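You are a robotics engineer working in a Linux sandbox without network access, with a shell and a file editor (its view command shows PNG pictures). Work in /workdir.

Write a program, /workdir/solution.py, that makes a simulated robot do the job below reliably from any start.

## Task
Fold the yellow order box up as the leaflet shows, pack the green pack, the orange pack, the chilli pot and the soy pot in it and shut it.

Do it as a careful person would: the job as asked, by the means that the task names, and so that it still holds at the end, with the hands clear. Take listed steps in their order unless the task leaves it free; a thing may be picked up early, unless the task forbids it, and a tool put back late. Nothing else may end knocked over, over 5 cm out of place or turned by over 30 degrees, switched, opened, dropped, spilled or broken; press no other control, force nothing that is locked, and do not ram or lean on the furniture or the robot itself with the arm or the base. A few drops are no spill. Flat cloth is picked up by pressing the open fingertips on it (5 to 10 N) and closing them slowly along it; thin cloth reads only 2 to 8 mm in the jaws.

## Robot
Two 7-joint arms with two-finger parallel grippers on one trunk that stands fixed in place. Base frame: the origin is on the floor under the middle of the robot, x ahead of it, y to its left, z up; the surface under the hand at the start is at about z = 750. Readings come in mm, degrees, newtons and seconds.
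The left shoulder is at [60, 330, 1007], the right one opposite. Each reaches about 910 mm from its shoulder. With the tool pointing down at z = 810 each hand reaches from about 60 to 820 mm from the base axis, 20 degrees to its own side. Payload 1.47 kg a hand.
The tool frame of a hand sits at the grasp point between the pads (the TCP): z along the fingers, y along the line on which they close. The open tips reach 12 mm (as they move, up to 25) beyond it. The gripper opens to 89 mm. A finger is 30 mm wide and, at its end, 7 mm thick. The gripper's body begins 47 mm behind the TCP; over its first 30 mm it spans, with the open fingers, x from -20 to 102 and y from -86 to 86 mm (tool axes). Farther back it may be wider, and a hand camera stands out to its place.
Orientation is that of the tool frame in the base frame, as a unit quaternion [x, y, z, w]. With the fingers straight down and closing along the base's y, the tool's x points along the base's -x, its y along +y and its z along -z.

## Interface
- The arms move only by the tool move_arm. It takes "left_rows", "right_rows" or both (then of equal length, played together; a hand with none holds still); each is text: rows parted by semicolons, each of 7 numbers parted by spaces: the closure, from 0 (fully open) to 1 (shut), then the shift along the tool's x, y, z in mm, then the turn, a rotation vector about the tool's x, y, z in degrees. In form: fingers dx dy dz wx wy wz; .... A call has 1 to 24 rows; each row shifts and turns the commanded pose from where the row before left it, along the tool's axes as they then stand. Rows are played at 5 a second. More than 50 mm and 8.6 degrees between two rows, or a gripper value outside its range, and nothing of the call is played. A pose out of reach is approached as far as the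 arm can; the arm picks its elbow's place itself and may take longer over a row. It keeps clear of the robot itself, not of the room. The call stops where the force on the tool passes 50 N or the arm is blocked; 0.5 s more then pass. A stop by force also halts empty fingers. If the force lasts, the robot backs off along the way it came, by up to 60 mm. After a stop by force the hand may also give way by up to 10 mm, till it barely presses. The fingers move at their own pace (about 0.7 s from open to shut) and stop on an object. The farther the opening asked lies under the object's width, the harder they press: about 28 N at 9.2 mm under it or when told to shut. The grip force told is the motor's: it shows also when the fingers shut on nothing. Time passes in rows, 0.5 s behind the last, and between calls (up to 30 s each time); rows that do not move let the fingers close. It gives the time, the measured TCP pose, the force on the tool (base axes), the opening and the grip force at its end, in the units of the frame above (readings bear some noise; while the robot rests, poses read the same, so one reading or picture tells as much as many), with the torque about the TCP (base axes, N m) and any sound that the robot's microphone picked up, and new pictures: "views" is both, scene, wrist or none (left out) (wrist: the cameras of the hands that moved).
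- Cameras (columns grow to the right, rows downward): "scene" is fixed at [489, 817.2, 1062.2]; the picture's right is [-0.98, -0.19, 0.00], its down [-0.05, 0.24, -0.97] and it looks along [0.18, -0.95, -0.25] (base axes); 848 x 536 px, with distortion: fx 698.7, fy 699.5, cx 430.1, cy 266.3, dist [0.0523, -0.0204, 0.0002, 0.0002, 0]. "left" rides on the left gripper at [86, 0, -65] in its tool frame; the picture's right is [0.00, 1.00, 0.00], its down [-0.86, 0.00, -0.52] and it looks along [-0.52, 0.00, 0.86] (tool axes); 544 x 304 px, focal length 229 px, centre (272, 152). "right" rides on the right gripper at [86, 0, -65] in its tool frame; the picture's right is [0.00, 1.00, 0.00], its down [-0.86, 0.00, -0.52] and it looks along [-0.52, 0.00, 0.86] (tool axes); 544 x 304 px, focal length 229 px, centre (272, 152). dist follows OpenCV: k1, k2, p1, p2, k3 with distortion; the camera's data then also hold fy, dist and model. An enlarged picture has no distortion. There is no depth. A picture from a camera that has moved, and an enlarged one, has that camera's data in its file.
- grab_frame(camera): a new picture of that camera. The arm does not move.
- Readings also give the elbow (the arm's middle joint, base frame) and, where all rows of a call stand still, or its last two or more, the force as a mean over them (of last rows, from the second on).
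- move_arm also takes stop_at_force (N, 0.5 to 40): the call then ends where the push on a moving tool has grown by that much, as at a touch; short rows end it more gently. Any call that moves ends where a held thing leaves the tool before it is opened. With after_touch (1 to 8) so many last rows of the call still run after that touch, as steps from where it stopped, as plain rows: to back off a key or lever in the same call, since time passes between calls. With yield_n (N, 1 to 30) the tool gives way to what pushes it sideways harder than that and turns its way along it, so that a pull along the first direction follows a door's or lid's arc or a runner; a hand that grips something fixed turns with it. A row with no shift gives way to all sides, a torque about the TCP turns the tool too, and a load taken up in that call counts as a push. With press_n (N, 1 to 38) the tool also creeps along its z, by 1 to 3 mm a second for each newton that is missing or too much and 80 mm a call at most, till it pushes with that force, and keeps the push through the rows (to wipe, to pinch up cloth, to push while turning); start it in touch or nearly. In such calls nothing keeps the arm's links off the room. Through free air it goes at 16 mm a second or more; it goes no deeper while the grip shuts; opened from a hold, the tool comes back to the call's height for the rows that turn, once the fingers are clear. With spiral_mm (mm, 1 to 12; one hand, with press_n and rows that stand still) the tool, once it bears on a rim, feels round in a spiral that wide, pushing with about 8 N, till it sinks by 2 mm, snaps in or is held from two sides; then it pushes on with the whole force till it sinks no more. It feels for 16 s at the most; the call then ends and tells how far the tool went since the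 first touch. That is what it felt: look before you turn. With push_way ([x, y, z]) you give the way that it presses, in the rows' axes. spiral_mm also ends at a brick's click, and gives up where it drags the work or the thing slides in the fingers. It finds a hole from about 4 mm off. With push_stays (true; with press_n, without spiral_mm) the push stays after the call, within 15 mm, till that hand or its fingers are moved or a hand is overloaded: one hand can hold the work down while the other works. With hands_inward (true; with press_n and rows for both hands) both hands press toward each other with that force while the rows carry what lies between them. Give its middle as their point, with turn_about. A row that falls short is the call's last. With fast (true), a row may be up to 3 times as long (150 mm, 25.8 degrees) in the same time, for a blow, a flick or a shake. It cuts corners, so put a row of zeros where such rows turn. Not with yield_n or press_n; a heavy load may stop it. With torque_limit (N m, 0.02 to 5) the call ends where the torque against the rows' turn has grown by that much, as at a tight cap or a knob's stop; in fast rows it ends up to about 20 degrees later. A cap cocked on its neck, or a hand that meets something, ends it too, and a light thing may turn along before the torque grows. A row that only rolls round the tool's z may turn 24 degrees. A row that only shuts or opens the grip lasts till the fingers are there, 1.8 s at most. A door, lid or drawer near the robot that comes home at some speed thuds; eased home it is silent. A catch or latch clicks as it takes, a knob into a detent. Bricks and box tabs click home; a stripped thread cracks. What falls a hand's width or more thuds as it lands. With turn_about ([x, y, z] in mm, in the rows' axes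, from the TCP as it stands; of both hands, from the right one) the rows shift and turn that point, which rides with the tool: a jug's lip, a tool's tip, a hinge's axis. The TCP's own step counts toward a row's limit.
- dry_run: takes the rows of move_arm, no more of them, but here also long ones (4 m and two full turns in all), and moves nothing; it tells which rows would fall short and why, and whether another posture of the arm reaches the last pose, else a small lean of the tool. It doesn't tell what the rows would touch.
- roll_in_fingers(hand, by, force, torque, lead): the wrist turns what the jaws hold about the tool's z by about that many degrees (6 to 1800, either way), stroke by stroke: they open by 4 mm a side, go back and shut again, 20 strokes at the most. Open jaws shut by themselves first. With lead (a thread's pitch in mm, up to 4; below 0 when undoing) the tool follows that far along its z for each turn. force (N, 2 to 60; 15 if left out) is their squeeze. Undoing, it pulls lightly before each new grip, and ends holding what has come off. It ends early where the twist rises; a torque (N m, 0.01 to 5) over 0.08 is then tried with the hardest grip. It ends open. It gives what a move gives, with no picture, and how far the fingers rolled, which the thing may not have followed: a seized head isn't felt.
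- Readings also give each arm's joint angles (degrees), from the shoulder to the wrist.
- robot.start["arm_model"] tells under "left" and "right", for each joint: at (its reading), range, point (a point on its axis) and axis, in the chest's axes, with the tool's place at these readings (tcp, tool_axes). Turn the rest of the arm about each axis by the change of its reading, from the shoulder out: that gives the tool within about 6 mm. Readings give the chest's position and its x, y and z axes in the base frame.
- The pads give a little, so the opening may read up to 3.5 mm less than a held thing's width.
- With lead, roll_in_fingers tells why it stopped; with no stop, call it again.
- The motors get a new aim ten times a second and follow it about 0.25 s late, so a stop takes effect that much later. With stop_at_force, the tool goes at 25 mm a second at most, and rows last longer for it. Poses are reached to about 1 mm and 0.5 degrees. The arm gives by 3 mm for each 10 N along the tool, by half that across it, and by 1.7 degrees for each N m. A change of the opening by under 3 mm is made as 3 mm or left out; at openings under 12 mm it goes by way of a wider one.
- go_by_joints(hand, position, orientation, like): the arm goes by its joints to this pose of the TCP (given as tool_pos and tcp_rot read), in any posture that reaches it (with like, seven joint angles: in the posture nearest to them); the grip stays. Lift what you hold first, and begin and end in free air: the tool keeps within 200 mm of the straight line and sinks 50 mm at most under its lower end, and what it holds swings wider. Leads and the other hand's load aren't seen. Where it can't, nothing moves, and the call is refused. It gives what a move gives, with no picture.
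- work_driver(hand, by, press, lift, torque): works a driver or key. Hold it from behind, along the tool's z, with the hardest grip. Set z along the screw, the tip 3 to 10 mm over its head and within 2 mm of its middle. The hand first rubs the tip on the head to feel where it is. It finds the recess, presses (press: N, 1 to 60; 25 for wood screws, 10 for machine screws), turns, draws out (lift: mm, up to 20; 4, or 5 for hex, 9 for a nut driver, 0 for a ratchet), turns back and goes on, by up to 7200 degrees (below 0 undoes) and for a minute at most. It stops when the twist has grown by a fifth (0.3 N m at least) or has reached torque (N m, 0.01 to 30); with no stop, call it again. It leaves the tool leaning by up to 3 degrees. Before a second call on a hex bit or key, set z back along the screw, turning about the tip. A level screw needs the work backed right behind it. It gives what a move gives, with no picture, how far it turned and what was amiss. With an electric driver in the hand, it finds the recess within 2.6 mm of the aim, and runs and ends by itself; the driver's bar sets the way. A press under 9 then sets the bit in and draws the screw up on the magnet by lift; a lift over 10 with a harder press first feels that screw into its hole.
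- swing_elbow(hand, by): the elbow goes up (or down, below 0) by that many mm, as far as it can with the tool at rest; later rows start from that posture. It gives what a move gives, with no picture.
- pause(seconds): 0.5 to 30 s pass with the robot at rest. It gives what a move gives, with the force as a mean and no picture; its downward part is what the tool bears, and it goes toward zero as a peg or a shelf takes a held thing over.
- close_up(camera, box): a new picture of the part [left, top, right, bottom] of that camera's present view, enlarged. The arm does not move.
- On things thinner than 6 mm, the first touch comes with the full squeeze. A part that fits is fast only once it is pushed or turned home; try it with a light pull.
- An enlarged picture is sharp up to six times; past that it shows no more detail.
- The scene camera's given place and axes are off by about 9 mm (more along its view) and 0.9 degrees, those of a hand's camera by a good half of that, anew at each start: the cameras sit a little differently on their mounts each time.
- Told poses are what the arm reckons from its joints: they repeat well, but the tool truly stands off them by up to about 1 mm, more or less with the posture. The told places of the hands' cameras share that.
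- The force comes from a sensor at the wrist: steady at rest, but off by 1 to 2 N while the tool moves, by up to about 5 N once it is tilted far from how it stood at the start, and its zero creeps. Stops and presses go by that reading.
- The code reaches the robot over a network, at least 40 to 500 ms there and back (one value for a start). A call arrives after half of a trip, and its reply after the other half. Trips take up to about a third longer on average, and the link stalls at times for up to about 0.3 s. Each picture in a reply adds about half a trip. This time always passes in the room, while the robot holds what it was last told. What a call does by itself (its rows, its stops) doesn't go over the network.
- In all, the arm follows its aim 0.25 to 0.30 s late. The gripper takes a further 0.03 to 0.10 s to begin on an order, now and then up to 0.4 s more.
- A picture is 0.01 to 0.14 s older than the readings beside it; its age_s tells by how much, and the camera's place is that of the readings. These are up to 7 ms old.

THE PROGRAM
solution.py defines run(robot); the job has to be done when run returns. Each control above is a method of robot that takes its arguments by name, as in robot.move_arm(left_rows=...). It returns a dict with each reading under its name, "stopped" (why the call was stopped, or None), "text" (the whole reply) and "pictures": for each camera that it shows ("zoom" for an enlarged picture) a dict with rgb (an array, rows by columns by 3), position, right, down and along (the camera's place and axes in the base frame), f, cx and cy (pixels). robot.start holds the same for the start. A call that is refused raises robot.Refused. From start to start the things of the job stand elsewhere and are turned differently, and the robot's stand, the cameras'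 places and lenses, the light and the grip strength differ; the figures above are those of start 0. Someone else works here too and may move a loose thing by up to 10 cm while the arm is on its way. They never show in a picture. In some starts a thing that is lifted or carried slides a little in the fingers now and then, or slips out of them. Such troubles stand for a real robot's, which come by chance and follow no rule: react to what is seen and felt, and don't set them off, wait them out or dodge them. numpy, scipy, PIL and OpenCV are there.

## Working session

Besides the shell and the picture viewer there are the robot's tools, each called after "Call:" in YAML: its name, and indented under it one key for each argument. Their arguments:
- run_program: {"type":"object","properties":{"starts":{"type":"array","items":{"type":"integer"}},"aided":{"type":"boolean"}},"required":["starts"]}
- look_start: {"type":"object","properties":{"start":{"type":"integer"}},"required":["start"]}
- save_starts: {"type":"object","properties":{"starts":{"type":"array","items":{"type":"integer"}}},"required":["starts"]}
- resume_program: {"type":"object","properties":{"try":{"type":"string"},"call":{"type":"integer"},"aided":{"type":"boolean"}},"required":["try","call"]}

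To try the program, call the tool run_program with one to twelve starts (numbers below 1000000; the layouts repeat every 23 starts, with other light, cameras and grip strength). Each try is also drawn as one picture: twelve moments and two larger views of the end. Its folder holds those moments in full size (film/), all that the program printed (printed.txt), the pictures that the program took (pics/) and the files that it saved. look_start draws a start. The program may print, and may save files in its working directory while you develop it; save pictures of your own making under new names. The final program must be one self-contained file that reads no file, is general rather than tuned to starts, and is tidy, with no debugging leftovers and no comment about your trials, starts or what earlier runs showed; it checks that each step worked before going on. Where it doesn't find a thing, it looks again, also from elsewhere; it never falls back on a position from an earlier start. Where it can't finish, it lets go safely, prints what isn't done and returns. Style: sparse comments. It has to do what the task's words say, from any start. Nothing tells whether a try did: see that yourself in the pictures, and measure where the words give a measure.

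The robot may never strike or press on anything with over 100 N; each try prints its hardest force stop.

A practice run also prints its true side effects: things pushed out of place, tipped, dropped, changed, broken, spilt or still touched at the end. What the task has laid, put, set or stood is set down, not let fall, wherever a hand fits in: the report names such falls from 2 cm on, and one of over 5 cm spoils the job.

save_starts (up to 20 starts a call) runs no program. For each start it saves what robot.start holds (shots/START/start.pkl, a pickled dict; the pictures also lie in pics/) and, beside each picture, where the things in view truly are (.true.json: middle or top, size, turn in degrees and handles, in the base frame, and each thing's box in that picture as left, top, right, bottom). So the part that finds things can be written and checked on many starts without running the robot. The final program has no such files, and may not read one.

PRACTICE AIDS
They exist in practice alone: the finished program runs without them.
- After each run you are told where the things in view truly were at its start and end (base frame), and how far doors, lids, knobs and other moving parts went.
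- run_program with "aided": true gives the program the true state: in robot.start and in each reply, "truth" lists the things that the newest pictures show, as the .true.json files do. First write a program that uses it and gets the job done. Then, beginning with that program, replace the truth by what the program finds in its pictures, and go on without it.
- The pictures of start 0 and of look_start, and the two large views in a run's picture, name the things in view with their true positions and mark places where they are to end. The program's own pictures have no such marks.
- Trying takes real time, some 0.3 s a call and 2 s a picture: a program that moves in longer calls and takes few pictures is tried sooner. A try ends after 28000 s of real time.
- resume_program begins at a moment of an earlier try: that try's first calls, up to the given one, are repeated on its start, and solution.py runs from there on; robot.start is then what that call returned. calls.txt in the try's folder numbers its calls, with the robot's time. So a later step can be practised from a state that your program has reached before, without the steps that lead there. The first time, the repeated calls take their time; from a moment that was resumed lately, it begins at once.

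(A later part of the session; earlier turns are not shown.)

```bash
cd /workdir && sed -n 420,821p dev/ops.py
```

```text
    def roll_wall(self, s, lifted, upright=None):
        """The other hand lifts the box until a finger fits under the flat wall, and then holds it on the table."""
        def lifter(a):
            t = (a - 30) / 60
            return self.pusher(s, HALF_X + 92 * cosd(a) + 12 * sind(a), 92 * sind(a) - 12 * cosd(a), 56 * t, 45 - 45 * t, -30, 0)
        self.come_beside(s)
        self.travel(s, self.pusher(s, 240, 26, 0, 45, -30, 0), 0)
        lower = self.arms.aim[-s]
        self.go(-s, lifted, 12, carrying=True)
        self.go(s, self.pusher(s, 192, 26, 0, 45, -30, 0), 15, carrying=True)
        self.mark('under %.1f' % self.arms.read(-s, 'opening'))
        keys = [self.arms.aim[s].toward(lifter(30), t) for t in np.linspace(0.125, 1, 8)]
        self.arms.move({s: keys, -s: lower}, 10, carrying=True, stop_at_force=20)
        if self.arms.aim[-s].tip[2] > lower.tip[2] + 10:
            raise Failed('the box slipped in the fingers')
        self.go(s, [lifter(a) for a in arc(30, 90)] + [self.pusher(s, HALF_X + 10, 94, 56, 0, -20, -24)], 14)
        self.mark('up')
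        if upright:
            self.go(-s, upright, 8)
        keys = [self.pusher(s, 96 - 40 * sind(a) + 7 * cosd(a), 57 + 40 * cosd(a) + 3 * sind(a), 56, 0, -20, -24) for a in arc(10, 90, 10)]
        self.go(s, keys, 6)
        self.go(s, [self.pusher(s, u, z, gap, 0, -20, -24) for u, z, gap in ((54, 42, 52), (60, 26, 40), (76, 20, 21))], 5)
        self.mark('150')
        def cage(z, gap=7, u=97.5, y=25, back=-42):
            return self.P(s, u, y, z, gap, back=back)
        self.go(s, [cage(27, 22, 89, -7, -24), cage(30, 22, 89), cage(24, 22, 89)], 6)
        self.arms.clicks = 0
        self.go(s, [cage(23, 12, 94), cage(23), cage(23), cage(16)], 4)
        for z in range(13, 2, -2):
            self.go(s, cage(z), 2)
            if self.arms.read(s, 'force')[2] > 16 or self.arms.clicks > 1:
                break
        self.mark('pressed %d' % z)
        for k in range(5):
            if self.arms.clicks > 1:
                break
            self.go(s, [cage(z - k // 2, gap) for gap in (13, 13, 0, 0, 0, 0, 13, 13)], 14)
        self.go(s, [cage(z, 24), cage(28, 24, 96), self.astride(s, 24)], 6)
        self.mark('latched %d after %d' % (self.arms.clicks, k))
        if not self.arms.clicks:
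            print('No click was heard from the %s wall; a look will tell whether it stays up.' % NAME[s])
        self.angles.update(dict.fromkeys(['front', 'back', ('outer', s), ('top', s), ('inner', s)], 90))
        self.angles.update(dict.fromkeys([('front ear', s), ('back ear', s)], 90))

    def astride(self, s, gap, up=0, aside=0, back=-24):
        """Pose with the jaws either side of a finished side wall."""
        return self.P(s, 96 + aside, -7 - 0.45 * aside, 28 + up, gap, back=back)

    def roll_right_wall(self):
        self.grip_front(LEFT)
        self.square_back(RIGHT)
        self.mark('gripped')
        grip = self.arms.aim[LEFT]
        self.roll_wall(RIGHT, self.about(grip, [-217, 0, 0], [0, -9, 0]).moved([0, 0, 22]),
                       [self.about(grip, [0, -HALF_Y, 1], [-33, 0, 0])])
        self.go(RIGHT, [self.astride(RIGHT, 0)] * 3)
        free = self.arms.aim[LEFT].moved(gap=30)
        self.go(LEFT, [free, free, free.moved(-free.R[:, 2] * 70)], 20)

    def roll_left_wall(self):
        if not self.is_at(RIGHT, self.astride(RIGHT, 0)):
            self.come_beside(RIGHT)
            self.go(RIGHT, [self.astride(RIGHT, 26, 90, 90, 0), self.astride(RIGHT, 26, 90, 90), self.astride(RIGHT, 26, 60)])
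            self.go(RIGHT, [self.astride(RIGHT, gap) for gap in (26, 0, 0, 0)], 15)
        self.mark('pinch %s %s' % (self.arms.read(RIGHT, 'opening'), self.arms.read(RIGHT, 'finger_force')))
        if self.arms.read(RIGHT, 'opening') < 2.5:
            raise Failed('the right wall is not between the jaws')
        self.roll_wall(LEFT, self.astride(RIGHT, 0, 66))
        for s in (LEFT, RIGHT):
            self.go(s, [self.astride(s, 26, *place) for place in ((), (), (60,), (90, 90))], 20)


class Packing(Tray):
    def holds(self, s):
        return 1.5 < self.arms.read(s, 'opening') - self.squeeze < 8

    def item_hand(self, name, place, z, gap=None, lean=16):
        """Pose for holding the item at this place, z above the table."""
        x, y, _ = place.origin
        return Place(x, y, self.box.origin[2], place.yaw).pose(
            1, 0, 0, z + (15 if is_pack(name) else 9), self.squeeze if gap is None else gap, back=lean)

    def close_on(self, s, name):
        """Closes the jaws on the item no further than needed; tells whether it is held."""
        self.go(s, self.arms.aim[s].moved(gap=ITEMS[name][0] + 8), 10)
        for self.squeeze in [47] if is_pack(name) else [35, 31, 27][:1 + 2 * (name in self.fallen)]:
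            self.go(s, [self.arms.aim[s].moved(gap=self.squeeze)] * 2, 10)
            self.mark('gripped %s %s' % (self.arms.read(s, 'opening'), self.arms.read(s, 'finger_force')))
            if self.holds(s):
                return True
        return False

    def grip(self, s, name, place, z, room, lean):
        def hand(up):
            return self.item_hand(name, place, z + up, ITEMS[name][0] + room, lean)
        self.go(s, [hand(55), hand(28)], 15)
        if not self.arms.move({s: hand(0)}, 4, stop_at_force=6) and self.close_on(s, name):
            return True
        self.go(s, [self.arms.aim[s].moved(gap=hand(0).gap)] * 2 + [hand(55)], 15)
        return False

    def draw_by_top(self, s, by):
        """The shut fingertips come down on an item and draw it along the box's x."""
        if self.arms.move({s: self.arms.aim[s].moved([0, 0, -30])}, 2, carrying=True, stop_at_force=3):
            pressed = self.arms.aim[s].moved([0, 0, -1.2])
            drawn = pressed.moved(self.box.R[:, 0] * by)
            self.go(s, [pressed, pressed, drawn, drawn, drawn.moved([0, 0, 6])], 3)
            self.mark('drawn')

    def make_room(self, s, name):
        """A hand over an item close to the box would meet the wall or the wing, so a leaning one slides it out."""
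        item, (u, v, _) = self.items[name], self.seat(name)
        if np.hypot(max(abs(u) - 139, 0), max(v - HALF_Y, -95)) > 140:
            return
        if s * u < HALF_X:
            raise Failed('the box is in the way of the %s' % name)
        self.mark('ROOM %d %d' % (u, v))
        def hand(u, z, gap):
            return self.P(s, u - 6, v, z, gap, 90, 40)
        z, gap = (57, 0) if is_pack(name) else (13, 68)
        self.travel(s, hand(ASIDE, 60, gap), 100)
        self.go(s, [hand(ASIDE, z, gap), hand(s * u, z, gap)], 15)
        if is_pack(name):
            self.draw_by_top(s, s * ASIDE - u)
        elif self.close_on(s, name):
            self.go(s, hand(ASIDE, z, self.squeeze), 12)
        self.go(s, [self.shifted(s, by, gap) for by in ([0, 0, 0], [0, 0, 0], [30, 0, 36])] + [hand(ASIDE + 30, 80, gap)], 15)
        self.items[name] = Place(*self.box.world([s * ASIDE, v, 0]), item.yaw, item.tilt)

    def take(self, s, name, lean):
        """Grips an item on the table after a look from close above; returns its place, turned like the hand."""
        width, fallen, views = ITEMS[name][0], name in self.fallen, []
        def stance(yaw=None):
            item = self.items[name]
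            keyed = is_pack(name) or item.tilt == ON_SIDE
            if yaw is None:
                yaw = bearing(s, self.item_hand(name, item, 0, width, lean)) - 90 + 70 * s * (lean and not keyed)
            return Place(*item.origin, yaw + keyed * wrap(2 * (item.yaw - yaw)) / 2)
        for _ in range(6):
            if self.angles:
                self.make_room(s, name)
            before = stance()
            for z in (65, 150):
                self.travel(s, in_reach(s, self.item_hand(name, before, z, width + 28, lean)), 70 + 170 * fallen)
                # From one side alone, a fallen pot's lid and foot look alike.
                views = views[-2:] * (fallen and not is_pack(name)) + self.look([s])
                if self.spot(name, views, before.origin, 150 + 30 * fallen):
                    break
            else:
                self.search([name])
            at = stance(before.yaw)
            if np.linalg.norm(at.origin - before.origin) < 20 and abs(wrap(at.yaw - before.yaw)) < 15:
                if z > 65:
                    self.travel(s, self.item_hand(name, at, 55, width + 28, lean), 70)
                if self.grip(s, name, at, 0, 28, lean):
                    return at
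                views = []
        raise Failed('the %s could not be gripped' % name)

    def carry(self, s, name, way, step=20):
        """Takes the held item along a way of (place, height, gap, lean) and notes where it got to, or was lost."""
        stop = self.arms.move({s: [self.item_hand(name, *key) for key in way]}, step, carrying=True)
        self.items[name] = Place(*self.arms.aim[s].tip[:2], self.box.origin[2], way[-1][0].yaw)
        self.mark('carried %s' % self.holds(s))
        self.lost = not self.holds(s)
        if self.lost:
            print('The %s slipped out of the fingers.' % name)
            self.fallen.add(name)
        elif stop:
            raise Failed('the %s was stopped on its way' % name)
        else:
            self.arms.sync(s)

    def set_down(self, s, name, level, room):
        """Lowers what is still held until it stands, lets go and lifts the hand."""
        here = self.arms.aim[s]
        if self.holds(s):
            foot = self.item_hand(name, self.box, level).tip[2]
            self.arms.move({s: here.moved([0, 0, foot - here.tip[2]])}, 4, carrying=True, stop_at_force=5)
        free = self.arms.aim[s].moved(gap=ITEMS[name][0] + room)
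        self.go(s, [free] * 3 + [free.moved([0, 0, self.box.origin[2] + 95 - free.tip[2]])], 12)

    def move_aside(self, name, goal):
        s = self.side(name)
        for _ in range(3):
            at = self.take(s, name, 0)
            self.carry(s, name, [(at, 6, None, 0), (Place(*goal, at.yaw), 6, None, 0)], 10)
            self.set_down(s, name, 0, 20)
            if not self.lost:
                return
        raise Failed('the %s could not be moved aside' % name)

    def over(self, s, x, y, skew=0):
        """An item's place in or beside the box; toward the box the hand turns its camera away from the lid."""
        return Place(*self.box.world([x, y, 0]), self.box.yaw + skew + s * np.interp(s * x, [60, 270], [180, 135]))

    def withdraw(self, s, name):
        here = self.arms.aim[s]
        self.go(s, here.moved([0, 0, self.box.origin[2] + 100 - here.tip[2]]), 12)
        x = self.box.local(here.tip)[0]
        if abs(x) < 100:
            self.go(s, [self.item_hand(name, self.over(s, u, -15), 95, here.gap) for u in (x, s * 270)])

    def leave_in_box(self, s, name):
        self.set_down(s, name, CARD, 4)
        self.withdraw(s, name)

    def way_to(self, at, there, z):
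        return [(at, z)] * 2 + [(Place(*there.origin, yaw), z) for yaw in arc(at.yaw, there.yaw, 45)]

    def turn_up(self, s, name, at):
        """Tips a fallen pot a quarter turn back. If it lies on its side, which its width in the jaws confirms,
        with its lid away from the camera, it is only turned about."""
        pot = self.items[name]
        if pot.tilt == ON_SIDE and self.arms.read(s, 'opening') > 36.5 and abs(wrap(at.yaw - pot.yaw)) > 90:
            self.carry(s, name, self.way_to(at, self.over(s, s * 270, -15), 10))
        else:
            there = Place(*self.box.world([s * 280, -15, 0]), self.box.yaw - s * 80)
            self.carry(s, name, self.way_to(at, there, 10) + [(there, 22, None, -52)])
        self.set_down(s, name, 0, 20)

    def carry_in(self, name, x, y):
        """Takes the item from the table and sets it down at (x, y) in the box."""
        s = self.side(name)
        at = self.take(s, name, 16)
        if self.items[name].tilt:
            return self.turn_up(s, name, at)
        way = [(self.over(s, u, v), z) for u, v, z in ((s * 170, -15, 72), (x, -15, 72), (x, y, 68), (x, y, 36))]
        self.carry(s, name, self.way_to(at, self.over(s, s * 270, -15), 38) + way)
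        self.leave_in_box(s, name)

    def reach_in(self, s, name, at, gap):
        self.travel(s, self.item_hand(name, self.over(s, s * 270, -15), 95, gap), 240)
        self.go(s, [self.item_hand(name, place, 95, gap) for place in (self.over(s, self.box.local(at.origin)[0], -15), at)])

    def draw_inward(self, name, to):
        """Where no finger fits in beside the item, the fingertips draw it toward the box's middle by its top."""
        u, v, _ = self.seat(name)
        s, top = RIGHT if u > 0 else LEFT, self.items[name].origin[2] - self.box.origin[2] + ITEM_TOP
        def hand(z):
            return self.P(1, np.clip(u, -72, 72), np.clip(v, -33, 30), z, 0, 180, back=-16, at=(12.5, 0))
        self.reach_in(s, name, self.over(s, u, -15), 0)
        self.go(s, [hand(100), hand(top + 20)], 15)
        self.draw_by_top(s, s * to - u)
        self.withdraw(s, name)

    def shift_in_box(self, name, x, y):
        """Takes up an item that lies elsewhere in the box and sets it down at (x, y), or on the table if it is tipped."""
        s, width, item, (u, v, skew) = self.side(name), ITEMS[name][0], self.items[name], self.seat(name)
        level = item.origin[2] - self.box.origin[2]
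        # Beside a pot, only the thin ends of the fingers fit in between the packs.
        z = level + 9 * (level < 10 and not is_pack(name))
        at = self.over(s, np.clip(u, -50, 50), np.clip(v, -33, 30), np.clip(skew, -35, 35))
        if abs(u) > 54:
            return self.draw_inward(name, 42)
        self.reach_in(s, name, at, width + 8)
        if not self.grip(s, name, at, z, 8, 16):
            return self.leave_in_box(s, name)
        if item.tilt:
            way = [(self.over(s, u, -15), z - level + up) for u, up in ((u, 72), (s * 170, 72), (s * 270, 38))]
            self.carry(s, name, [(at, z - level + 72)] + way)
            return self.leave_in_box(s, name) if self.lost else self.set_down(s, name, 0, 20)
        lift = z - level + (36 if level > 10 or np.hypot(u - x, v - y) > 25 else 8)
        self.carry(s, name, [(at, lift), (self.over(s, x, y), lift)], 10)
        self.leave_in_box(s, name)

    def seat(self, name):
        """Where the item lies in the box's frame, and how far it is turned from a lie that suits the jaws."""
        item = self.items[name]
        period = 180 if is_pack(name) else 90 if item.tilt == ON_SIDE else 1
        return *self.box.local(item.origin)[:2], (item.yaw - self.box.yaw + period / 2) % period - period / 2

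    def seen_in_box(self, name):
        """Whether the last survey shows the item in the box; if it is seen nowhere, it is taken to be beside it."""
        u, v, _ = self.seat(name)
        if self.spot(name, self.views, self.box.world([0, 0, CARD]), 90, boxed=True):
            u, v, _ = self.seat(name)
            return abs(u) < HALF_X - 12 and abs(v) < HALF_Y - 12
        if name not in self.fallen and not is_pack(name):
            self.fallen.add(name)
            return self.seen_in_box(name)
        self.items[name] = Place(*self.box.world([np.copysign(ASIDE, u), v, 0]), self.items[name].yaw)
        return False

    def stands(self, name):
        return not self.items[name].tilt and self.items[name].origin[2] < self.box.origin[2] + 10

    def pack(self, name, x, y):
        boxed = False
        for _ in range(10):
            self.attempt(self.shift_in_box if boxed else self.carry_in, name, x, y)
            self.survey()
            boxed = abs(self.seat(name)[0]) < 190 and self.seen_in_box(name)
            if boxed:
                u, v, skew = self.seat(name)
                in_place = (u * np.sign(x) > 32 if x else abs(u) < 17) and abs(v - y) < 12 and abs(skew) < 14
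                if in_place and self.stands(name) and not self.lost:
                    return
        raise Failed('the %s did not come to lie in its place' % name)

    def spread(self):
        """Opens the jaws between the packs to make room for the pots."""
        def hand(z, gap, y=4):
            return self.P(RIGHT, 0, y, z, gap, 180, back=-16)
        self.travel(RIGHT, hand(100, 0, -21), 100)
        self.go(RIGHT, [hand(75, 0), hand(20, 0)], 12)
        self.go(RIGHT, [hand(20, gap) for gap in (15, 15, 22, 22, 28, 28, 34, 34, 40, 40, 45, 45, 45, 38)], 15)
        self.go(RIGHT, [hand(75, 38), hand(105, 38, -21)], 15)
        self.go(RIGHT, self.P(RIGHT, 270, -15, 110, 38, -130, back=-16))

    def outlying(self, name):
        """Whether a pack lies where a wing of the lid will come down; no wall hides it from the camera opposite."""
        across = [view for view in self.views if view.s * self.seat(name)[0] < 0]
        self.spot(name, across, self.box.world([0, 0, CARD]), 90, boxed=True)
        return abs(self.seat(name)[0]) > 51.5


class Closing(Packing):
    """Steps 6 and 7 of the leaflet."""

    def pinch_lid(self):
        """Takes the lid by its top and breaks its crease in; the light box would slide away from a stiff one."""
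        def hand(z, gap):
            return self.P(RIGHT, 20, HALF_Y, z, gap, -90)
        self.travel(RIGHT, hand(245, 50), 245)
        self.go(RIGHT, [hand(160, 50), hand(160, 0), hand(160, 0)], 20)
        bends = [*arc(0, 48, 4), *arc(48, -4, 4), 0]
        self.go(RIGHT, [self.about(hand(160, 0), [0, HALF_Y, WALL + 1], [a, 0, 0]) for a in bends], 10)

    def fold_wing(self, s):
        """The near finger takes the wing round its crease, then the jaws shut on wing and lid."""
        def finger(a, off=0):
            return self.touching(s, [90 + 35 * cosd(a), HALF_Y - 35 * sind(a), 122], [sind(a), cosd(a), 0], off, near=46,
                                 cam=90, out=57, back=np.interp(a, [30, 90], [20, 0]))
        def jaws(gap):
            return self.P(s, 60, HALF_Y - max(gap / 2 - 6.5, 0), 122, gap, 90, 57)
        self.travel(s, finger(0, 14).moved(self.box.R @ [s * 60, 0, 25]), 130)
        self.go(s, [finger(0, 14)] + [finger(a) for a in arc(0, 135, 12)], 12)
        self.go(s, [jaws(gap) for gap in (28, 13, 0, 0, 13, 13, 0, 0, 0)], 13)
        self.mark('wing pinched %s %s' % (self.arms.read(s, 'opening'), self.arms.read(s, 'finger_force')))
        if not 3.5 < self.arms.read(s, 'opening') < 14:
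            raise Failed('the %s wing is not between the jaws' % NAME[s])
        self.angles['wing', s] = 100

    def let_wing_go(self, s):
        def hand(u, gap):
            return self.P(s, u, HALF_Y + 7 - gap / 2, 122, gap, 90, 57)
        self.go(s, [hand(60, 14), hand(60, 72), hand(60, 72)], 12)
        self.go(s, [hand(125, 72), hand(190, 72).moved([0, 0, 30])], 25)

    def fold_tuck(self):
        def finger(a, off=0):
            return self.touching(RIGHT, [25, HALF_Y - 38 * sind(a), 173 + 38 * cosd(a)], [0, cosd(a), sind(a)], off, out=20)
        self.travel(RIGHT, finger(0, 10), 240)
        self.go(RIGHT, [finger(a) for a in arc(0, 146, 12)], 10)
        self.go(RIGHT, [finger(a) for a in arc(130, 70, 15)] + [finger(70, 25)], 15)
        self.angles['tuck'] = 72
        self.go(RIGHT, self.shifted(RIGHT, [170, 0, 0]))

    def fold_left_wing(self):
        """The right hand holds the lid while the left folds its wing; then the left holds on for the other flaps."""
        self.pinch_lid()
        self.fold_wing(LEFT)
        free = self.arms.aim[RIGHT].moved(gap=40)
        self.go(RIGHT, [free, free, free.moved([0, 0, 85])], 25)

    def backstop(self):
        """A lid that has been down once no longer springs against the far finger, and the box would slide away."""
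        def hand(u, y):
            return self.touching(LEFT, [u, y, 32], [0, 1, 0], out=55, back=20)
        self.travel(LEFT, hand(190, 90).moved([0, 0, 50]), 130)
        self.go(LEFT, [hand(170, 90), hand(0, 90)], 25)
        self.go(LEFT, hand(0, HALF_Y + 1), 8)

    def lower_lid(self):
        """The far finger pushes the lid down while the near one keeps the tuck flap inside the front wall."""
        def hand(a, gap, tilt=0, r=72):
            y, z = HALF_Y - r * sind(a) + cosd(a), WALL + 1 + r * cosd(a) + sind(a)
            return self.P(RIGHT, 10, y, z, gap, -90, back=-tilt, at=(0, gap / 2))
        again = self.angles['lid'] > 25
        if again:
            keys = [hand(48, 86, r=88).moved([0, 0, 30]), hand(52, 86, r=88), hand(57, 80, r=80)]
            self.backstop()
        else:
            keys = [hand(a, 86, r=min(100, 100 - a * 28 / 48)) for a in arc(-6, 48, 6)] + [hand(57, 86)]
        self.travel(RIGHT, keys[0], 215)
        self.go(RIGHT, keys[1:] + [hand(58, 62), hand(59, 50, 7)] + [hand(60, 38.5, 14)] * 3, 8)
        self.mark('tuck in')
        self.go(RIGHT, [hand(a, 38.5, 14) for a in arc(60, 72, 2)], 4)
        self.mark('lid 72')
        self.arms.move({RIGHT: [hand(73, 62, 14), hand(89, 60, r=78)]}, 4, stop_at_force=12)
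        self.mark('lid 89')
        self.go(RIGHT, self.shifted(RIGHT, [0, 0, 45]), 10)
        if again:
            self.go(LEFT, [self.shifted(LEFT, by) for by in ([0, 25, 0], [190, 25, 20])], 25)

    def press_lid(self, force):
        self.travel(RIGHT, self.P(RIGHT, 0, -42, 125, 0, -90), 125)
        self.arms.move({RIGHT: self.P(RIGHT, 0, -42, 52, 0, -90)}, 4, stop_at_force=force)
        self.mark('lid pressed')
        self.go(RIGHT, self.shifted(RIGHT, [0, 0, 50]), 10)
```

```bash
cd /workdir && cat dev/see.py; cat dev/r1.py dev/r2.py
```

```text
# ---------------------------------------------------------------- pictures

def hand_parts(pose):
    """Corners of convex parts that together cover a hand."""
    g, r = pose.gap / 2, reach(pose.gap)
    parts = [[(a * x, b * y, z) for a in (-1, 1) for x, y, z in shape] for b in (-1, 1) for shape in (
        [(16, g, r), (16, g + 8, r), (16, g, r - 48), (16, g + 8, r - 48), (10, g + 14, r - 13), (10, g + 14, r - 48)],
        [(15, g + 2, r - 38), (15, g + 20, r - 38), (15, 0, -60), (8, g + 52, r - 62), (8, g + 52, r - 82)])]
    parts.append([(a * x, b * y, z) for a in (-1, 1) for b in (-1, 1) for x, y, z in ((25, 52, -47), (45, 50, -260))])
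    parts.append([(x, b * 17, z) for b in (-1, 1) for x, z in ((75, -62), (115, -70), (115, -110), (30, -130))])
    return [np.array(part) @ pose.R.T + pose.tcp for part in parts]


class View:
    """A hand camera's picture, white-balanced, with its yellow pixels and those that the hands hide."""

    def __init__(self, s, picture, hands, mount):
        self.s, self.picture, self.hands, self.mount = s, picture, hands, mount
        rgb = picture['rgb'].astype(np.float32)
        other = [part for part in hand_parts(hands[-s]) if ((part - picture['position']) @ picture['along']).min() > 20]
        self.hidden = self.cover(hand_parts(hands[s])[:4] + other)
        self.hidden = cv2.dilate(self.hidden, np.ones((5, 5), np.uint8) if mount.any() else np.ones((21, 21), np.uint8))
        top, low = rgb.max(axis=2), rgb.min(axis=2)
        grey = (low > 0.7 * top) & (low > 40) & (top < 245) & (self.hidden == 0)
        tint = np.median(rgb[grey] / rgb[grey][:, 1:2], axis=0) if grey.sum() > 2000 else 1
        self.rgb = (rgb / tint).astype(np.float32)
        r, g, b = cv2.split(cv2.GaussianBlur(self.rgb, (0, 0), 0.7))
        self.yellow = ((g - b > 0.45 * (g + 8)) & (g > 0.6 * r) & (g < 0.98 * r)).astype(np.float32)
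        self.vote = (2 * self.yellow - 1) * (self.hidden == 0)

    def project(self, points):
        p = self.picture
        axes = np.column_stack([p['right'], p['down'], p['along']])
        q = ((points - np.asarray(p['position'])) @ axes - self.mount[:3]) @ turn(self.mount[3:] / 10)
        return q[..., :2] / np.maximum(q[..., 2:], 5) * p['f'] + [p['cx'] - 0.5, p['cy'] - 0.5]

    def cover(self, parts):
        mask = np.zeros(self.picture['rgb'].shape[:2], np.uint8)
        corners = np.round(self.project(np.vstack(parts)) * 8).astype(np.int32)
        for part in np.split(corners, np.cumsum([len(part) for part in parts])[:-1]):
            cv2.fillConvexPoly(mask, cv2.convexHull(part), 1, shift=3)
        return mask


def pick(image, at, outside=0):
    return cv2.remap(image, at.astype(np.float32), None, cv2.INTER_LINEAR, borderValue=outside)


def plane(place, z, half, step):
    """Points of a level square round the place; the first index runs along its x."""
    g = np.arange(-(half // step), half // step + 1) * step
    return place.world(np.dstack([*np.meshgrid(g, g, indexing='ij'), np.full((len(g), len(g)), z)]))


def panel_frames(box, angles):
    frames = {None: (box.R, box.world([0, 0, CARD / 2]))}
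    for name, (parent, point, axis, _) in PANELS.items():
        R, t = frames[parent]
        fold, point = turn(np.multiply([*axis, 0], angles.get(name, 0))), np.array([*point, 0])
        frames[name] = R @ fold, t + R @ (point - fold @ point)
    return frames


def panel_corners(box, angles):
    frames = panel_frames(box, angles)
    return [np.array(outline) @ frames[name][0][:, :2].T + frames[name][1] for name, (*_, outline) in PANELS.items()]


def panel_edges(box, angles):
    """For points all along the panels' outlines: place, direction of the edge and normal of the panel."""
    frames, rows = panel_frames(box, angles), []
    for name, (points, directions) in EDGES.items():
        R, t = frames[name]
        rows.append([points @ R.T + t, directions @ R.T, np.broadcast_to(R[:, 2], points.shape)])
    return np.concatenate(rows, axis=1)


def find_blank(views, z):
    """Best place for the flat blank anywhere on the table."""
    step, best = 6, (-np.inf, None)
    shape = np.zeros((101, 101), np.float32)
    for *_, outline in PANELS.values():
        cv2.fillPoly(shape, [np.int32(np.round(np.array(outline)[:, ::-1] / step + 50))], 1)
    shape += 0.5 * (shape - cv2.dilate(shape, np.ones((9, 9), np.uint8)))
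    for yaw in range(-180, 180, 8):
        grid = plane(Place(500, 0, z, yaw), CARD, 620, step)
        votes = np.clip(sum(pick(view.vote, view.project(grid)) for view in views), -1, 1)
        score = cv2.filter2D(votes, -1, shape, borderType=cv2.BORDER_CONSTANT)
        i = np.unravel_index(score.argmax(), score.shape)
        best = max(best, (score[i], Place(*grid[i][:2], z, yaw)), key=lambda entry: entry[0])
    return best[1]


class Shape:
    """Fits the box's place, and the angles of the creases named, to its outline in the pictures."""

    def __init__(self, views, box, angles, creases=()):
        self.views, self.z, self.angles, self.creases = views, box.origin[2], angles, list(creases)
        self.guess = np.array([*box.origin[:2], box.yaw] + [angles.get(name, 0) for name in creases], float)
        self.values = self.guess

    def model(self, values=None):
        x, y, yaw, *angles = self.values if values is None else values
        return Place(x, y, self.z, yaw), {**self.angles, **dict(zip(self.creases, angles))}

    def overlap(self, values):
        corners = panel_corners(*self.model(values))
        doubt = 0.4 * np.abs(values - self.guess)[3:].sum()
        return sum(cv2.sumElems(view.vote * view.cover(corners))[0] for view in self.views) - doubt

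    def improve(self, candidates):
        score, values = max(((self.overlap(values), values) for values in candidates), key=lambda entry: entry[0])
        better = score > self.score
        if better:
            self.score, self.values = score, values
        return better

    def search(self):
        self.score, unit = self.overlap(self.values), np.eye(len(self.values))
        ways = [*unit[:2], unit[0] + unit[1], unit[0] - unit[1], 0.4 * unit[2], *1.5 * unit[3:]]
        for step in (4, 48, 24, 12, 6, 3, 1.5):
            for _ in range(8):
                if not any([self.improve([self.values + step * way, self.values - step * way]) for way in ways]):
                    break
            for name, way in zip(self.creases, unit[3:]):
                if step in (48, 6) and 'ear' in name[0]:
                    self.improve([self.values + (angle - self.values @ way) * way for angle in range(-50, 121, 8)])
        return self

    def match_edges(self, view, span):
        """Which outline points border the background, their outward normals and how far out the picture has them."""
        points, directions, _ = panel_edges(*self.model())
        cover, at = view.cover(panel_corners(*self.model())).astype(np.float32), view.project(points)
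        out = (view.project(points + directions) - at) @ [[0, 1], [-1, 0]]
        out /= np.linalg.norm(out, axis=1, keepdims=True) + 1e-9
        out *= np.sign(np.diff(pick(cover, at[:, None] + out[:, None] * [[2], [-2]])) + 1e-6)
        t = np.arange(-span - 2.5, span + 2.6, 0.5)
        line = at[:, None] + out[:, None] * t[:, None]
        model, yellow, blue = pick(cover, line), pick(view.yellow, line), pick(view.rgb[..., 2], line)
        drop = yellow[:, :-10] + yellow[:, 3:-7] - yellow[:, 7:-3] - yellow[:, 10:] - 0.03 * np.abs(t[5:-5])
        k = drop.argmax(axis=1)
        near = np.take_along_axis(blue, k[:, None] + np.arange(1, 11), axis=1)
        rise = near[:, -1:] - near[:, :3].mean(axis=1, keepdims=True)
        card = np.clip((near[:, -1:] - near) / np.maximum(rise, 1), 0, 1).sum(axis=1)
        offset = np.where(rise[:, 0] > 25, t[k + 1] - 0.25 + card / 2, t[k + 5])
        border = (model[:, (t < -0.9) & (t > -4)].min(axis=1) > 0.5) & (model[:, (t > 1.4) & (t < 4)].max(axis=1) < 0.5)
        border &= pick(view.hidden, line, 1).max(axis=1) == 0
        use = border & (drop.max(axis=1) > 1.2)
        return use, out[use], (at * out).sum(axis=1)[use] + offset[use], border.sum()

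    def refine(self, mounts=()):
        """Least squares on the outline; the cameras' mounts, if given, are fitted too. Sets `quality`,
        the share of the outline that lies where the model has it."""
        n = len(self.values)
        for span in (7, 4, 2.5):
            matches, start = [self.match_edges(view, span) for view in self.views], self.values

            def misses(x):
                for mount, values in zip(mounts, x[n:].reshape(-1, 6)):
                    mount[:] = values
                points, _, normals = panel_edges(*self.model(x[:n]))
                rows = []
                for view, (use, out, seen, _) in zip(self.views, matches):
                    faces = [(view.project(points[use] + side * normals[use]) * out).sum(axis=1) for side in (-1, 1)]
                    rows.append(np.maximum(*faces) - seen)
                return np.concatenate(rows + [(x[:n] - start) / 20, x[n:] / 8])
            fit = least_squares(misses, np.concatenate([self.values, *mounts]), loss='soft_l1', f_scale=0.4, max_nfev=12)
            self.values, left = fit.x[:n], misses(fit.x)[:-len(fit.x)]
        self.quality = (np.abs(left) < 1.5).sum() / max(sum(match[3] for match in matches), 60)
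        return self


def flap_angle(views, box, angles, name):
    """The angle at which a flap's free edges lie best on edges in the pictures; it may stand in front of other card."""
    points, directions = EDGES[name]
    free = np.abs(points[:, 0]) > 100

    def contrast(angle):
        R, t = panel_frames(box, {**angles, name: angle})[name]
        total = 0
        for view in views:
            at = view.project(points[free] @ R.T + t)
            out = (view.project((points + directions)[free] @ R.T + t) - at) @ [[0, 1], [-1, 0]]
            line = at[:, None] + out[:, None] / np.linalg.norm(out, axis=1)[:, None, None] * [[-1.5], [0], [1.5]]
            total += np.minimum(np.ptp(np.log(pick(view.rgb[..., 1], line) + 10), axis=1), 0.4).mean()
        return total
    return max(range(30, 111, 2), key=contrast)


def item_sketch(name, step, foot):
    """An item as seen in the plane of its top, where its foot appears shifted by `foot`:
    its colours, its extent, the part of its top that has its own colour, and a pack's stars and the label round them."""
    width, colour = ITEMS[name]
    n = 2 * ((np.array([27, 45] if width > 45 else [21, 21]) + np.abs(foot)) // step).astype(int) + 1
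    x, y = np.meshgrid(*[(np.arange(3 * k) - 1.5 * k + 0.5) * step / 3 for k in n], indexing='ij')

    def outline(t):
        u, v = x - t * foot[0], y - t * foot[1]
        return (abs(u) < 26 - 3 * t) & (abs(v - 1) < 43.5 - 3 * t) if width > 45 else np.hypot(u, v) < 20 - 6 * t
    top, whole = outline(0), np.any([outline(t) for t in np.linspace(0, 1, 5)], axis=0)
    if width > 45:
        ink = ((y > 17.5) | (abs(x) > 24.5) | (y < -41)) + 0.35 * (abs(x) < 20) * ((abs(y - 7) < 3) * 1.0 - (abs(y - 29.5) < 3.5))
    else:
        ink = (np.hypot(x, y) < 16.7) - 0.3 * (np.hypot(x, y) < 8)
    image = 220 + ink[..., None] * np.subtract(colour, 220)
    star = np.hypot(abs(x) - 10, abs(y + 12.7) - 8.3)
    image[(star < 5.5) & (width > 45)] = 210, 180, 110
    image[~top] = np.multiply(colour, 0.6)
    return [cv2.resize(a.astype(np.float32), (int(n[1]), int(n[0])), interpolation=cv2.INTER_AREA)
            for a in (image, whole, top * (ink > 0.9), star < 4.5, (star > 8) & (star < 12))]


def match_item(view, name, place, half, step, sides):
    """Best match of the item, turned like the place, in a square round it."""
    def mean(values, weights):
        return cv2.filter2D(values, -1, weights / weights.sum(), borderType=cv2.BORDER_CONSTANT)

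    def damp_glare(rgb):
        return rgb - 0.6 * rgb.mean(axis=2, keepdims=True)
    eye = place.local(view.picture['position'])
    image, whole, ink, stars, label = item_sketch(name, step, eye[:2] * ITEM_TOP / eye[2] * sides)
    image = damp_glare(image)
    image = (image - np.average(image.reshape(-1, 3), axis=0, weights=whole.ravel())) * whole[..., None]
    grid = plane(place, ITEM_TOP, half + step * max(whole.shape) / 2, step)
    at = view.project(grid)
    rgb = pick(view.rgb, at)
    seen = damp_glare(rgb)
    together = sum(cv2.filter2D(seen[..., c], -1, image[..., c]) for c in range(3)) / np.sqrt((image ** 2).sum() * whole.sum())
    spread = np.sqrt(np.maximum(mean((seen ** 2).sum(axis=2), whole) - (mean(seen, whole) ** 2).sum(axis=2), 0) + 40)
    own, red = np.subtract(*ITEMS[name][1][:2]), mean(rgb[..., 0] - rgb[..., 1], ink)
    fits = red / own > 0.1 if abs(own) > 50 else abs(red) < 18
    fits &= (mean(np.float32(pick(view.hidden, at, 1)), whole) < 0.1) & (mean(pick(view.yellow, at), ink) < 0.3)
    if is_pack(name):
        tan = (rgb[..., 0] - rgb[..., 2]) / (rgb.sum(axis=2) + 30)
        fits = fits * np.clip(0.6 + 12 * (mean(tan, stars) - mean(tan, label)), 0.6, 1)
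    score = together / spread * fits * (np.linalg.norm(grid[..., :2] - place.origin[:2], axis=2) <= half)
    i = np.unravel_index(score.argmax(), score.shape)
    return score[i], Place(*grid[i][:2], place.origin[2], place.yaw)


def find_item(view, name, around, half, sides=True):
    """Score and place of the item's best match within `half` of a point; in the box its sides do not show."""
    def best(places, turns, half, step):
        matches = [match_item(view, name, Place(*place.origin, place.yaw + by), half, step, sides)
                   for place in places for by in (turns if pack else [0])]
        return max(matches, key=lambda match: match[0])
    pack = is_pack(name)
    rough = [match_item(view, name, Place(*around, yaw), half, 3 if pack else 2.5, False) for yaw in range(0, 360, 20 if pack else 360)]
    _, place = best([place for _, place in sorted(rough, key=lambda match: -match[0])[:8]], (-7, 0, 7), 10 if pack else 24, 2)
    return best([place], range(-6, 7, 2), 4, 1)


def pot_masks(eye, tilt, step):
    """A tipped pot as seen in the plane of an upright one's top: its coloured parts, its white ones and a margin."""
    R, middle = turn([-tilt, 0, 0]), np.array([0, -6, 17.5] if tilt == ON_SIDE else [0, 0, 14.5])
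    ring, n = np.array([[cosd(a), sind(a), 0] for a in range(0, 360, 15)]), 2 * int(50 // step) + 1

    def covered(*discs):
        rays = np.vstack([radius * ring + [0, 0, height] for radius, height in discs]) @ R.T + middle - eye
        at = (eye[:2] + rays[:, :2] * (ITEM_TOP - eye[2]) / rays[:, 2:]) * 3 / step + 3 * n // 2
        return cv2.fillConvexPoly(np.zeros((3 * n, 3 * n), np.uint8), cv2.convexHull(np.int32(np.round(at[:, ::-1]))), 1) > 0
    cup, lid = covered((13, -14.5), (18, 11.5)), covered((20, 11.5), (20, 14.5))
    ink = cup & ~lid | covered((16.3, 14.5)) if (eye - middle) @ R[:, 2] > 13 else cup
    masks = ink, lid & ~ink, covered((18, -19.5), (25, 19.5)) & ~cup & ~lid
    return [cv2.resize(np.float32(mask), (n, n), interpolation=cv2.INTER_AREA) / max(mask.sum() / 9, 1) for mask in masks]


def find_fallen_pot(views, name, areas, edge):
    """Score and place of a pot that may lie any way up, in one of the areas (point, radius) and behind the table's edge."""
    def features(view):
        r, g, b = cv2.split(view.rgb)
        top, low, table = np.maximum(r, g) + 1, view.rgb.min(axis=2), np.median(g[view.hidden == 0])
        if name == 'chilli pot':
            own = 3.5 * (r - g - 1.5 * np.maximum(g - b, 0)) / (r + 20)
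        else:
            own = np.minimum(2.2 - 2.4 * top / table, 4 * low / top - 1.2)
        return np.clip(cv2.merge([own, low / 190, np.ones_like(r)]), 0, 1) * (view.hidden == 0)[..., None]

    def match(place, half, step):
        grid, scores = plane(place, ITEM_TOP, half + 40, step), []
        for view, image in zip(views, images):
            eye = np.asarray(view.picture['position'])
            ink, lid, margin = pot_masks(place.local(eye), place.tilt, step)
            own, white, seen = cv2.split(pick(image, view.project(grid)))
            own *= edge.local(eye + (grid - eye) * (eye[2] - edge.origin[2]) / (eye[2] - grid[..., 2:]))[..., 1] > 3
            fit = cv2.filter2D(own, -1, ink - 0.7 * margin - 0.3 * lid) + cv2.filter2D(white, -1, 0.6 * lid - 0.3 * (ink + margin))
            scores.append(fit * (cv2.filter2D(seen, -1, margin) > 0.8))
        within = (np.linalg.norm(grid[..., :2] - place.origin[:2], axis=2) <= half) & (edge.local(grid)[..., 1] > 5)
        score = (0.6 * np.max(scores, axis=0) + 0.4 * np.sum(scores, axis=0)) * within
        i = np.unravel_index(score.argmax(), score.shape)
        return score[i], Place(*grid[i][:2], place.origin[2], place.yaw, place.tilt)

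    def best(matches, n):
        return sorted(matches, key=lambda match: -match[0])[:n]
    images = [features(view) for view in views]
    tiles = [np.add(around, [x, y, 0]) for around, half in areas for x in arc(-half, half, 70) for y in arc(-half, half, 70)
             if np.hypot(x, y) < half]
    poses = [(0, 0), (0, UPSIDE_DOWN)] + [(yaw, ON_SIDE) for yaw in range(0, 360, 20)]
    rough = best([match(Place(*tile, *pose), 50, 3) for tile in tiles for pose in poses], 30)
    return best([match(Place(*place.origin, place.yaw + by, place.tilt), 8, 1) for _, place in rough for by in (-7, 0, 7)], 1)[0]
import sys,glob,json,os
exec(open('/workdir/solution.py').read())
def load(run):
    out=[]
    for p in sorted(glob.glob(f'/workdir/runs/{run}/pics/*.png')):
        if 'scene' in p: continue
        j=json.load(open(p[:-3]+'json')); j['rgb']=cv2.imread(p)[...,::-1].copy(); j['n']=int(os.path.basename(p)[:3]); j['s']=LEFT if 'left' in p else RIGHT; out.append(j)
    return out
def pose(p):
    C=np.column_stack([p['right'],p['down'],p['along']]); a=np.arcsin(.517)
    T=np.column_stack([[0,1,0],[-np.cos(a),0,-np.sin(a)],[-np.sin(a),0,np.cos(a)]]); R=C@T.T
    return Pose(FULL,np.array(p['position'])-R@[86,0,-65]+R[:,2]*reach(FULL),R)
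def duos(run):
    P=load(run); return [(a,b) for a,b in zip(P,P[1:]) if a['s']==LEFT and b['s']==RIGHT and b['n']==a['n']+1]
def views(d,M): H={p['s']:pose(p) for p in d}; return [View(p['s'],p,H,M[p['s']]) for p in d]
def calib(D,z=750):
    M={s:np.zeros(6) for s in NAME}; V=sum([views(d,M) for d in D[1:4]],[])
    sh=Shape(V,find_blank(V,z),{}).search().refine(list(M.values())); V=sum([views(d,M) for d in D[1:4]],[])
    sh=Shape(V,sh.model()[0],{}).refine(list(M.values())); return M,sh
if __name__=='__main__':
    D=duos('057_start157'); print([d[0]['n'] for d in D]); M,sh=calib(D); print(sh.quality,sh.values.round(1),np.round(list(M.values()),1))
    box=Place(533,-20,750,-90); be=pairs('back ear'); ears=pairs('front ear','back ear')
    for d,ang,free in ((D[-6],{},[]),(D[-5],{'back':22},['back']),(D[-4],{'front':68,'back':95,**dict.fromkeys(be,-25)},['front','back']+be),(D[-3],{'front':55,'back':85,**dict.fromkeys(ears,80)},['front','back']+ears)):
        V=views(d,M); sh=Shape(V,box,ang,free).search().refine(); box,A=sh.model(); print(d[0]['n'],round(sh.quality,2),sh.values.round(1))
    print([flap_angle(V,box,A,e) for e in ears])
import sys; __name__='x'
exec(open('/workdir/dev/r1.py').read().replace("sorted(glob.glob(f'/workdir/runs/{run}/pics/*.png'))","sorted(glob.glob(f'/workdir/runs/{run}/pics/???_*.png'))"))
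for run,g in (('061_start180',Place(535,-20,750,-90)),('061_start182',Place(480,62,750,-90))):
    D=duos(run); print([d[0]['n'] for d in D][:22]); M,sh=calib(D); print(sh.quality,np.round(list(M.values()),1).tolist())
    A=dict.fromkeys(['front','back']+pairs('outer','top','inner','front ear','back ear'),90)
    for d in D:
        if 280<d[0]['n']<402:
            sh=Shape(views(d,M),g,A,[]).search().refine(); g=sh.model()[0]; print(d[0]['n'],round(sh.quality,2),g.origin.round(1),round(g.yaw,1))
```

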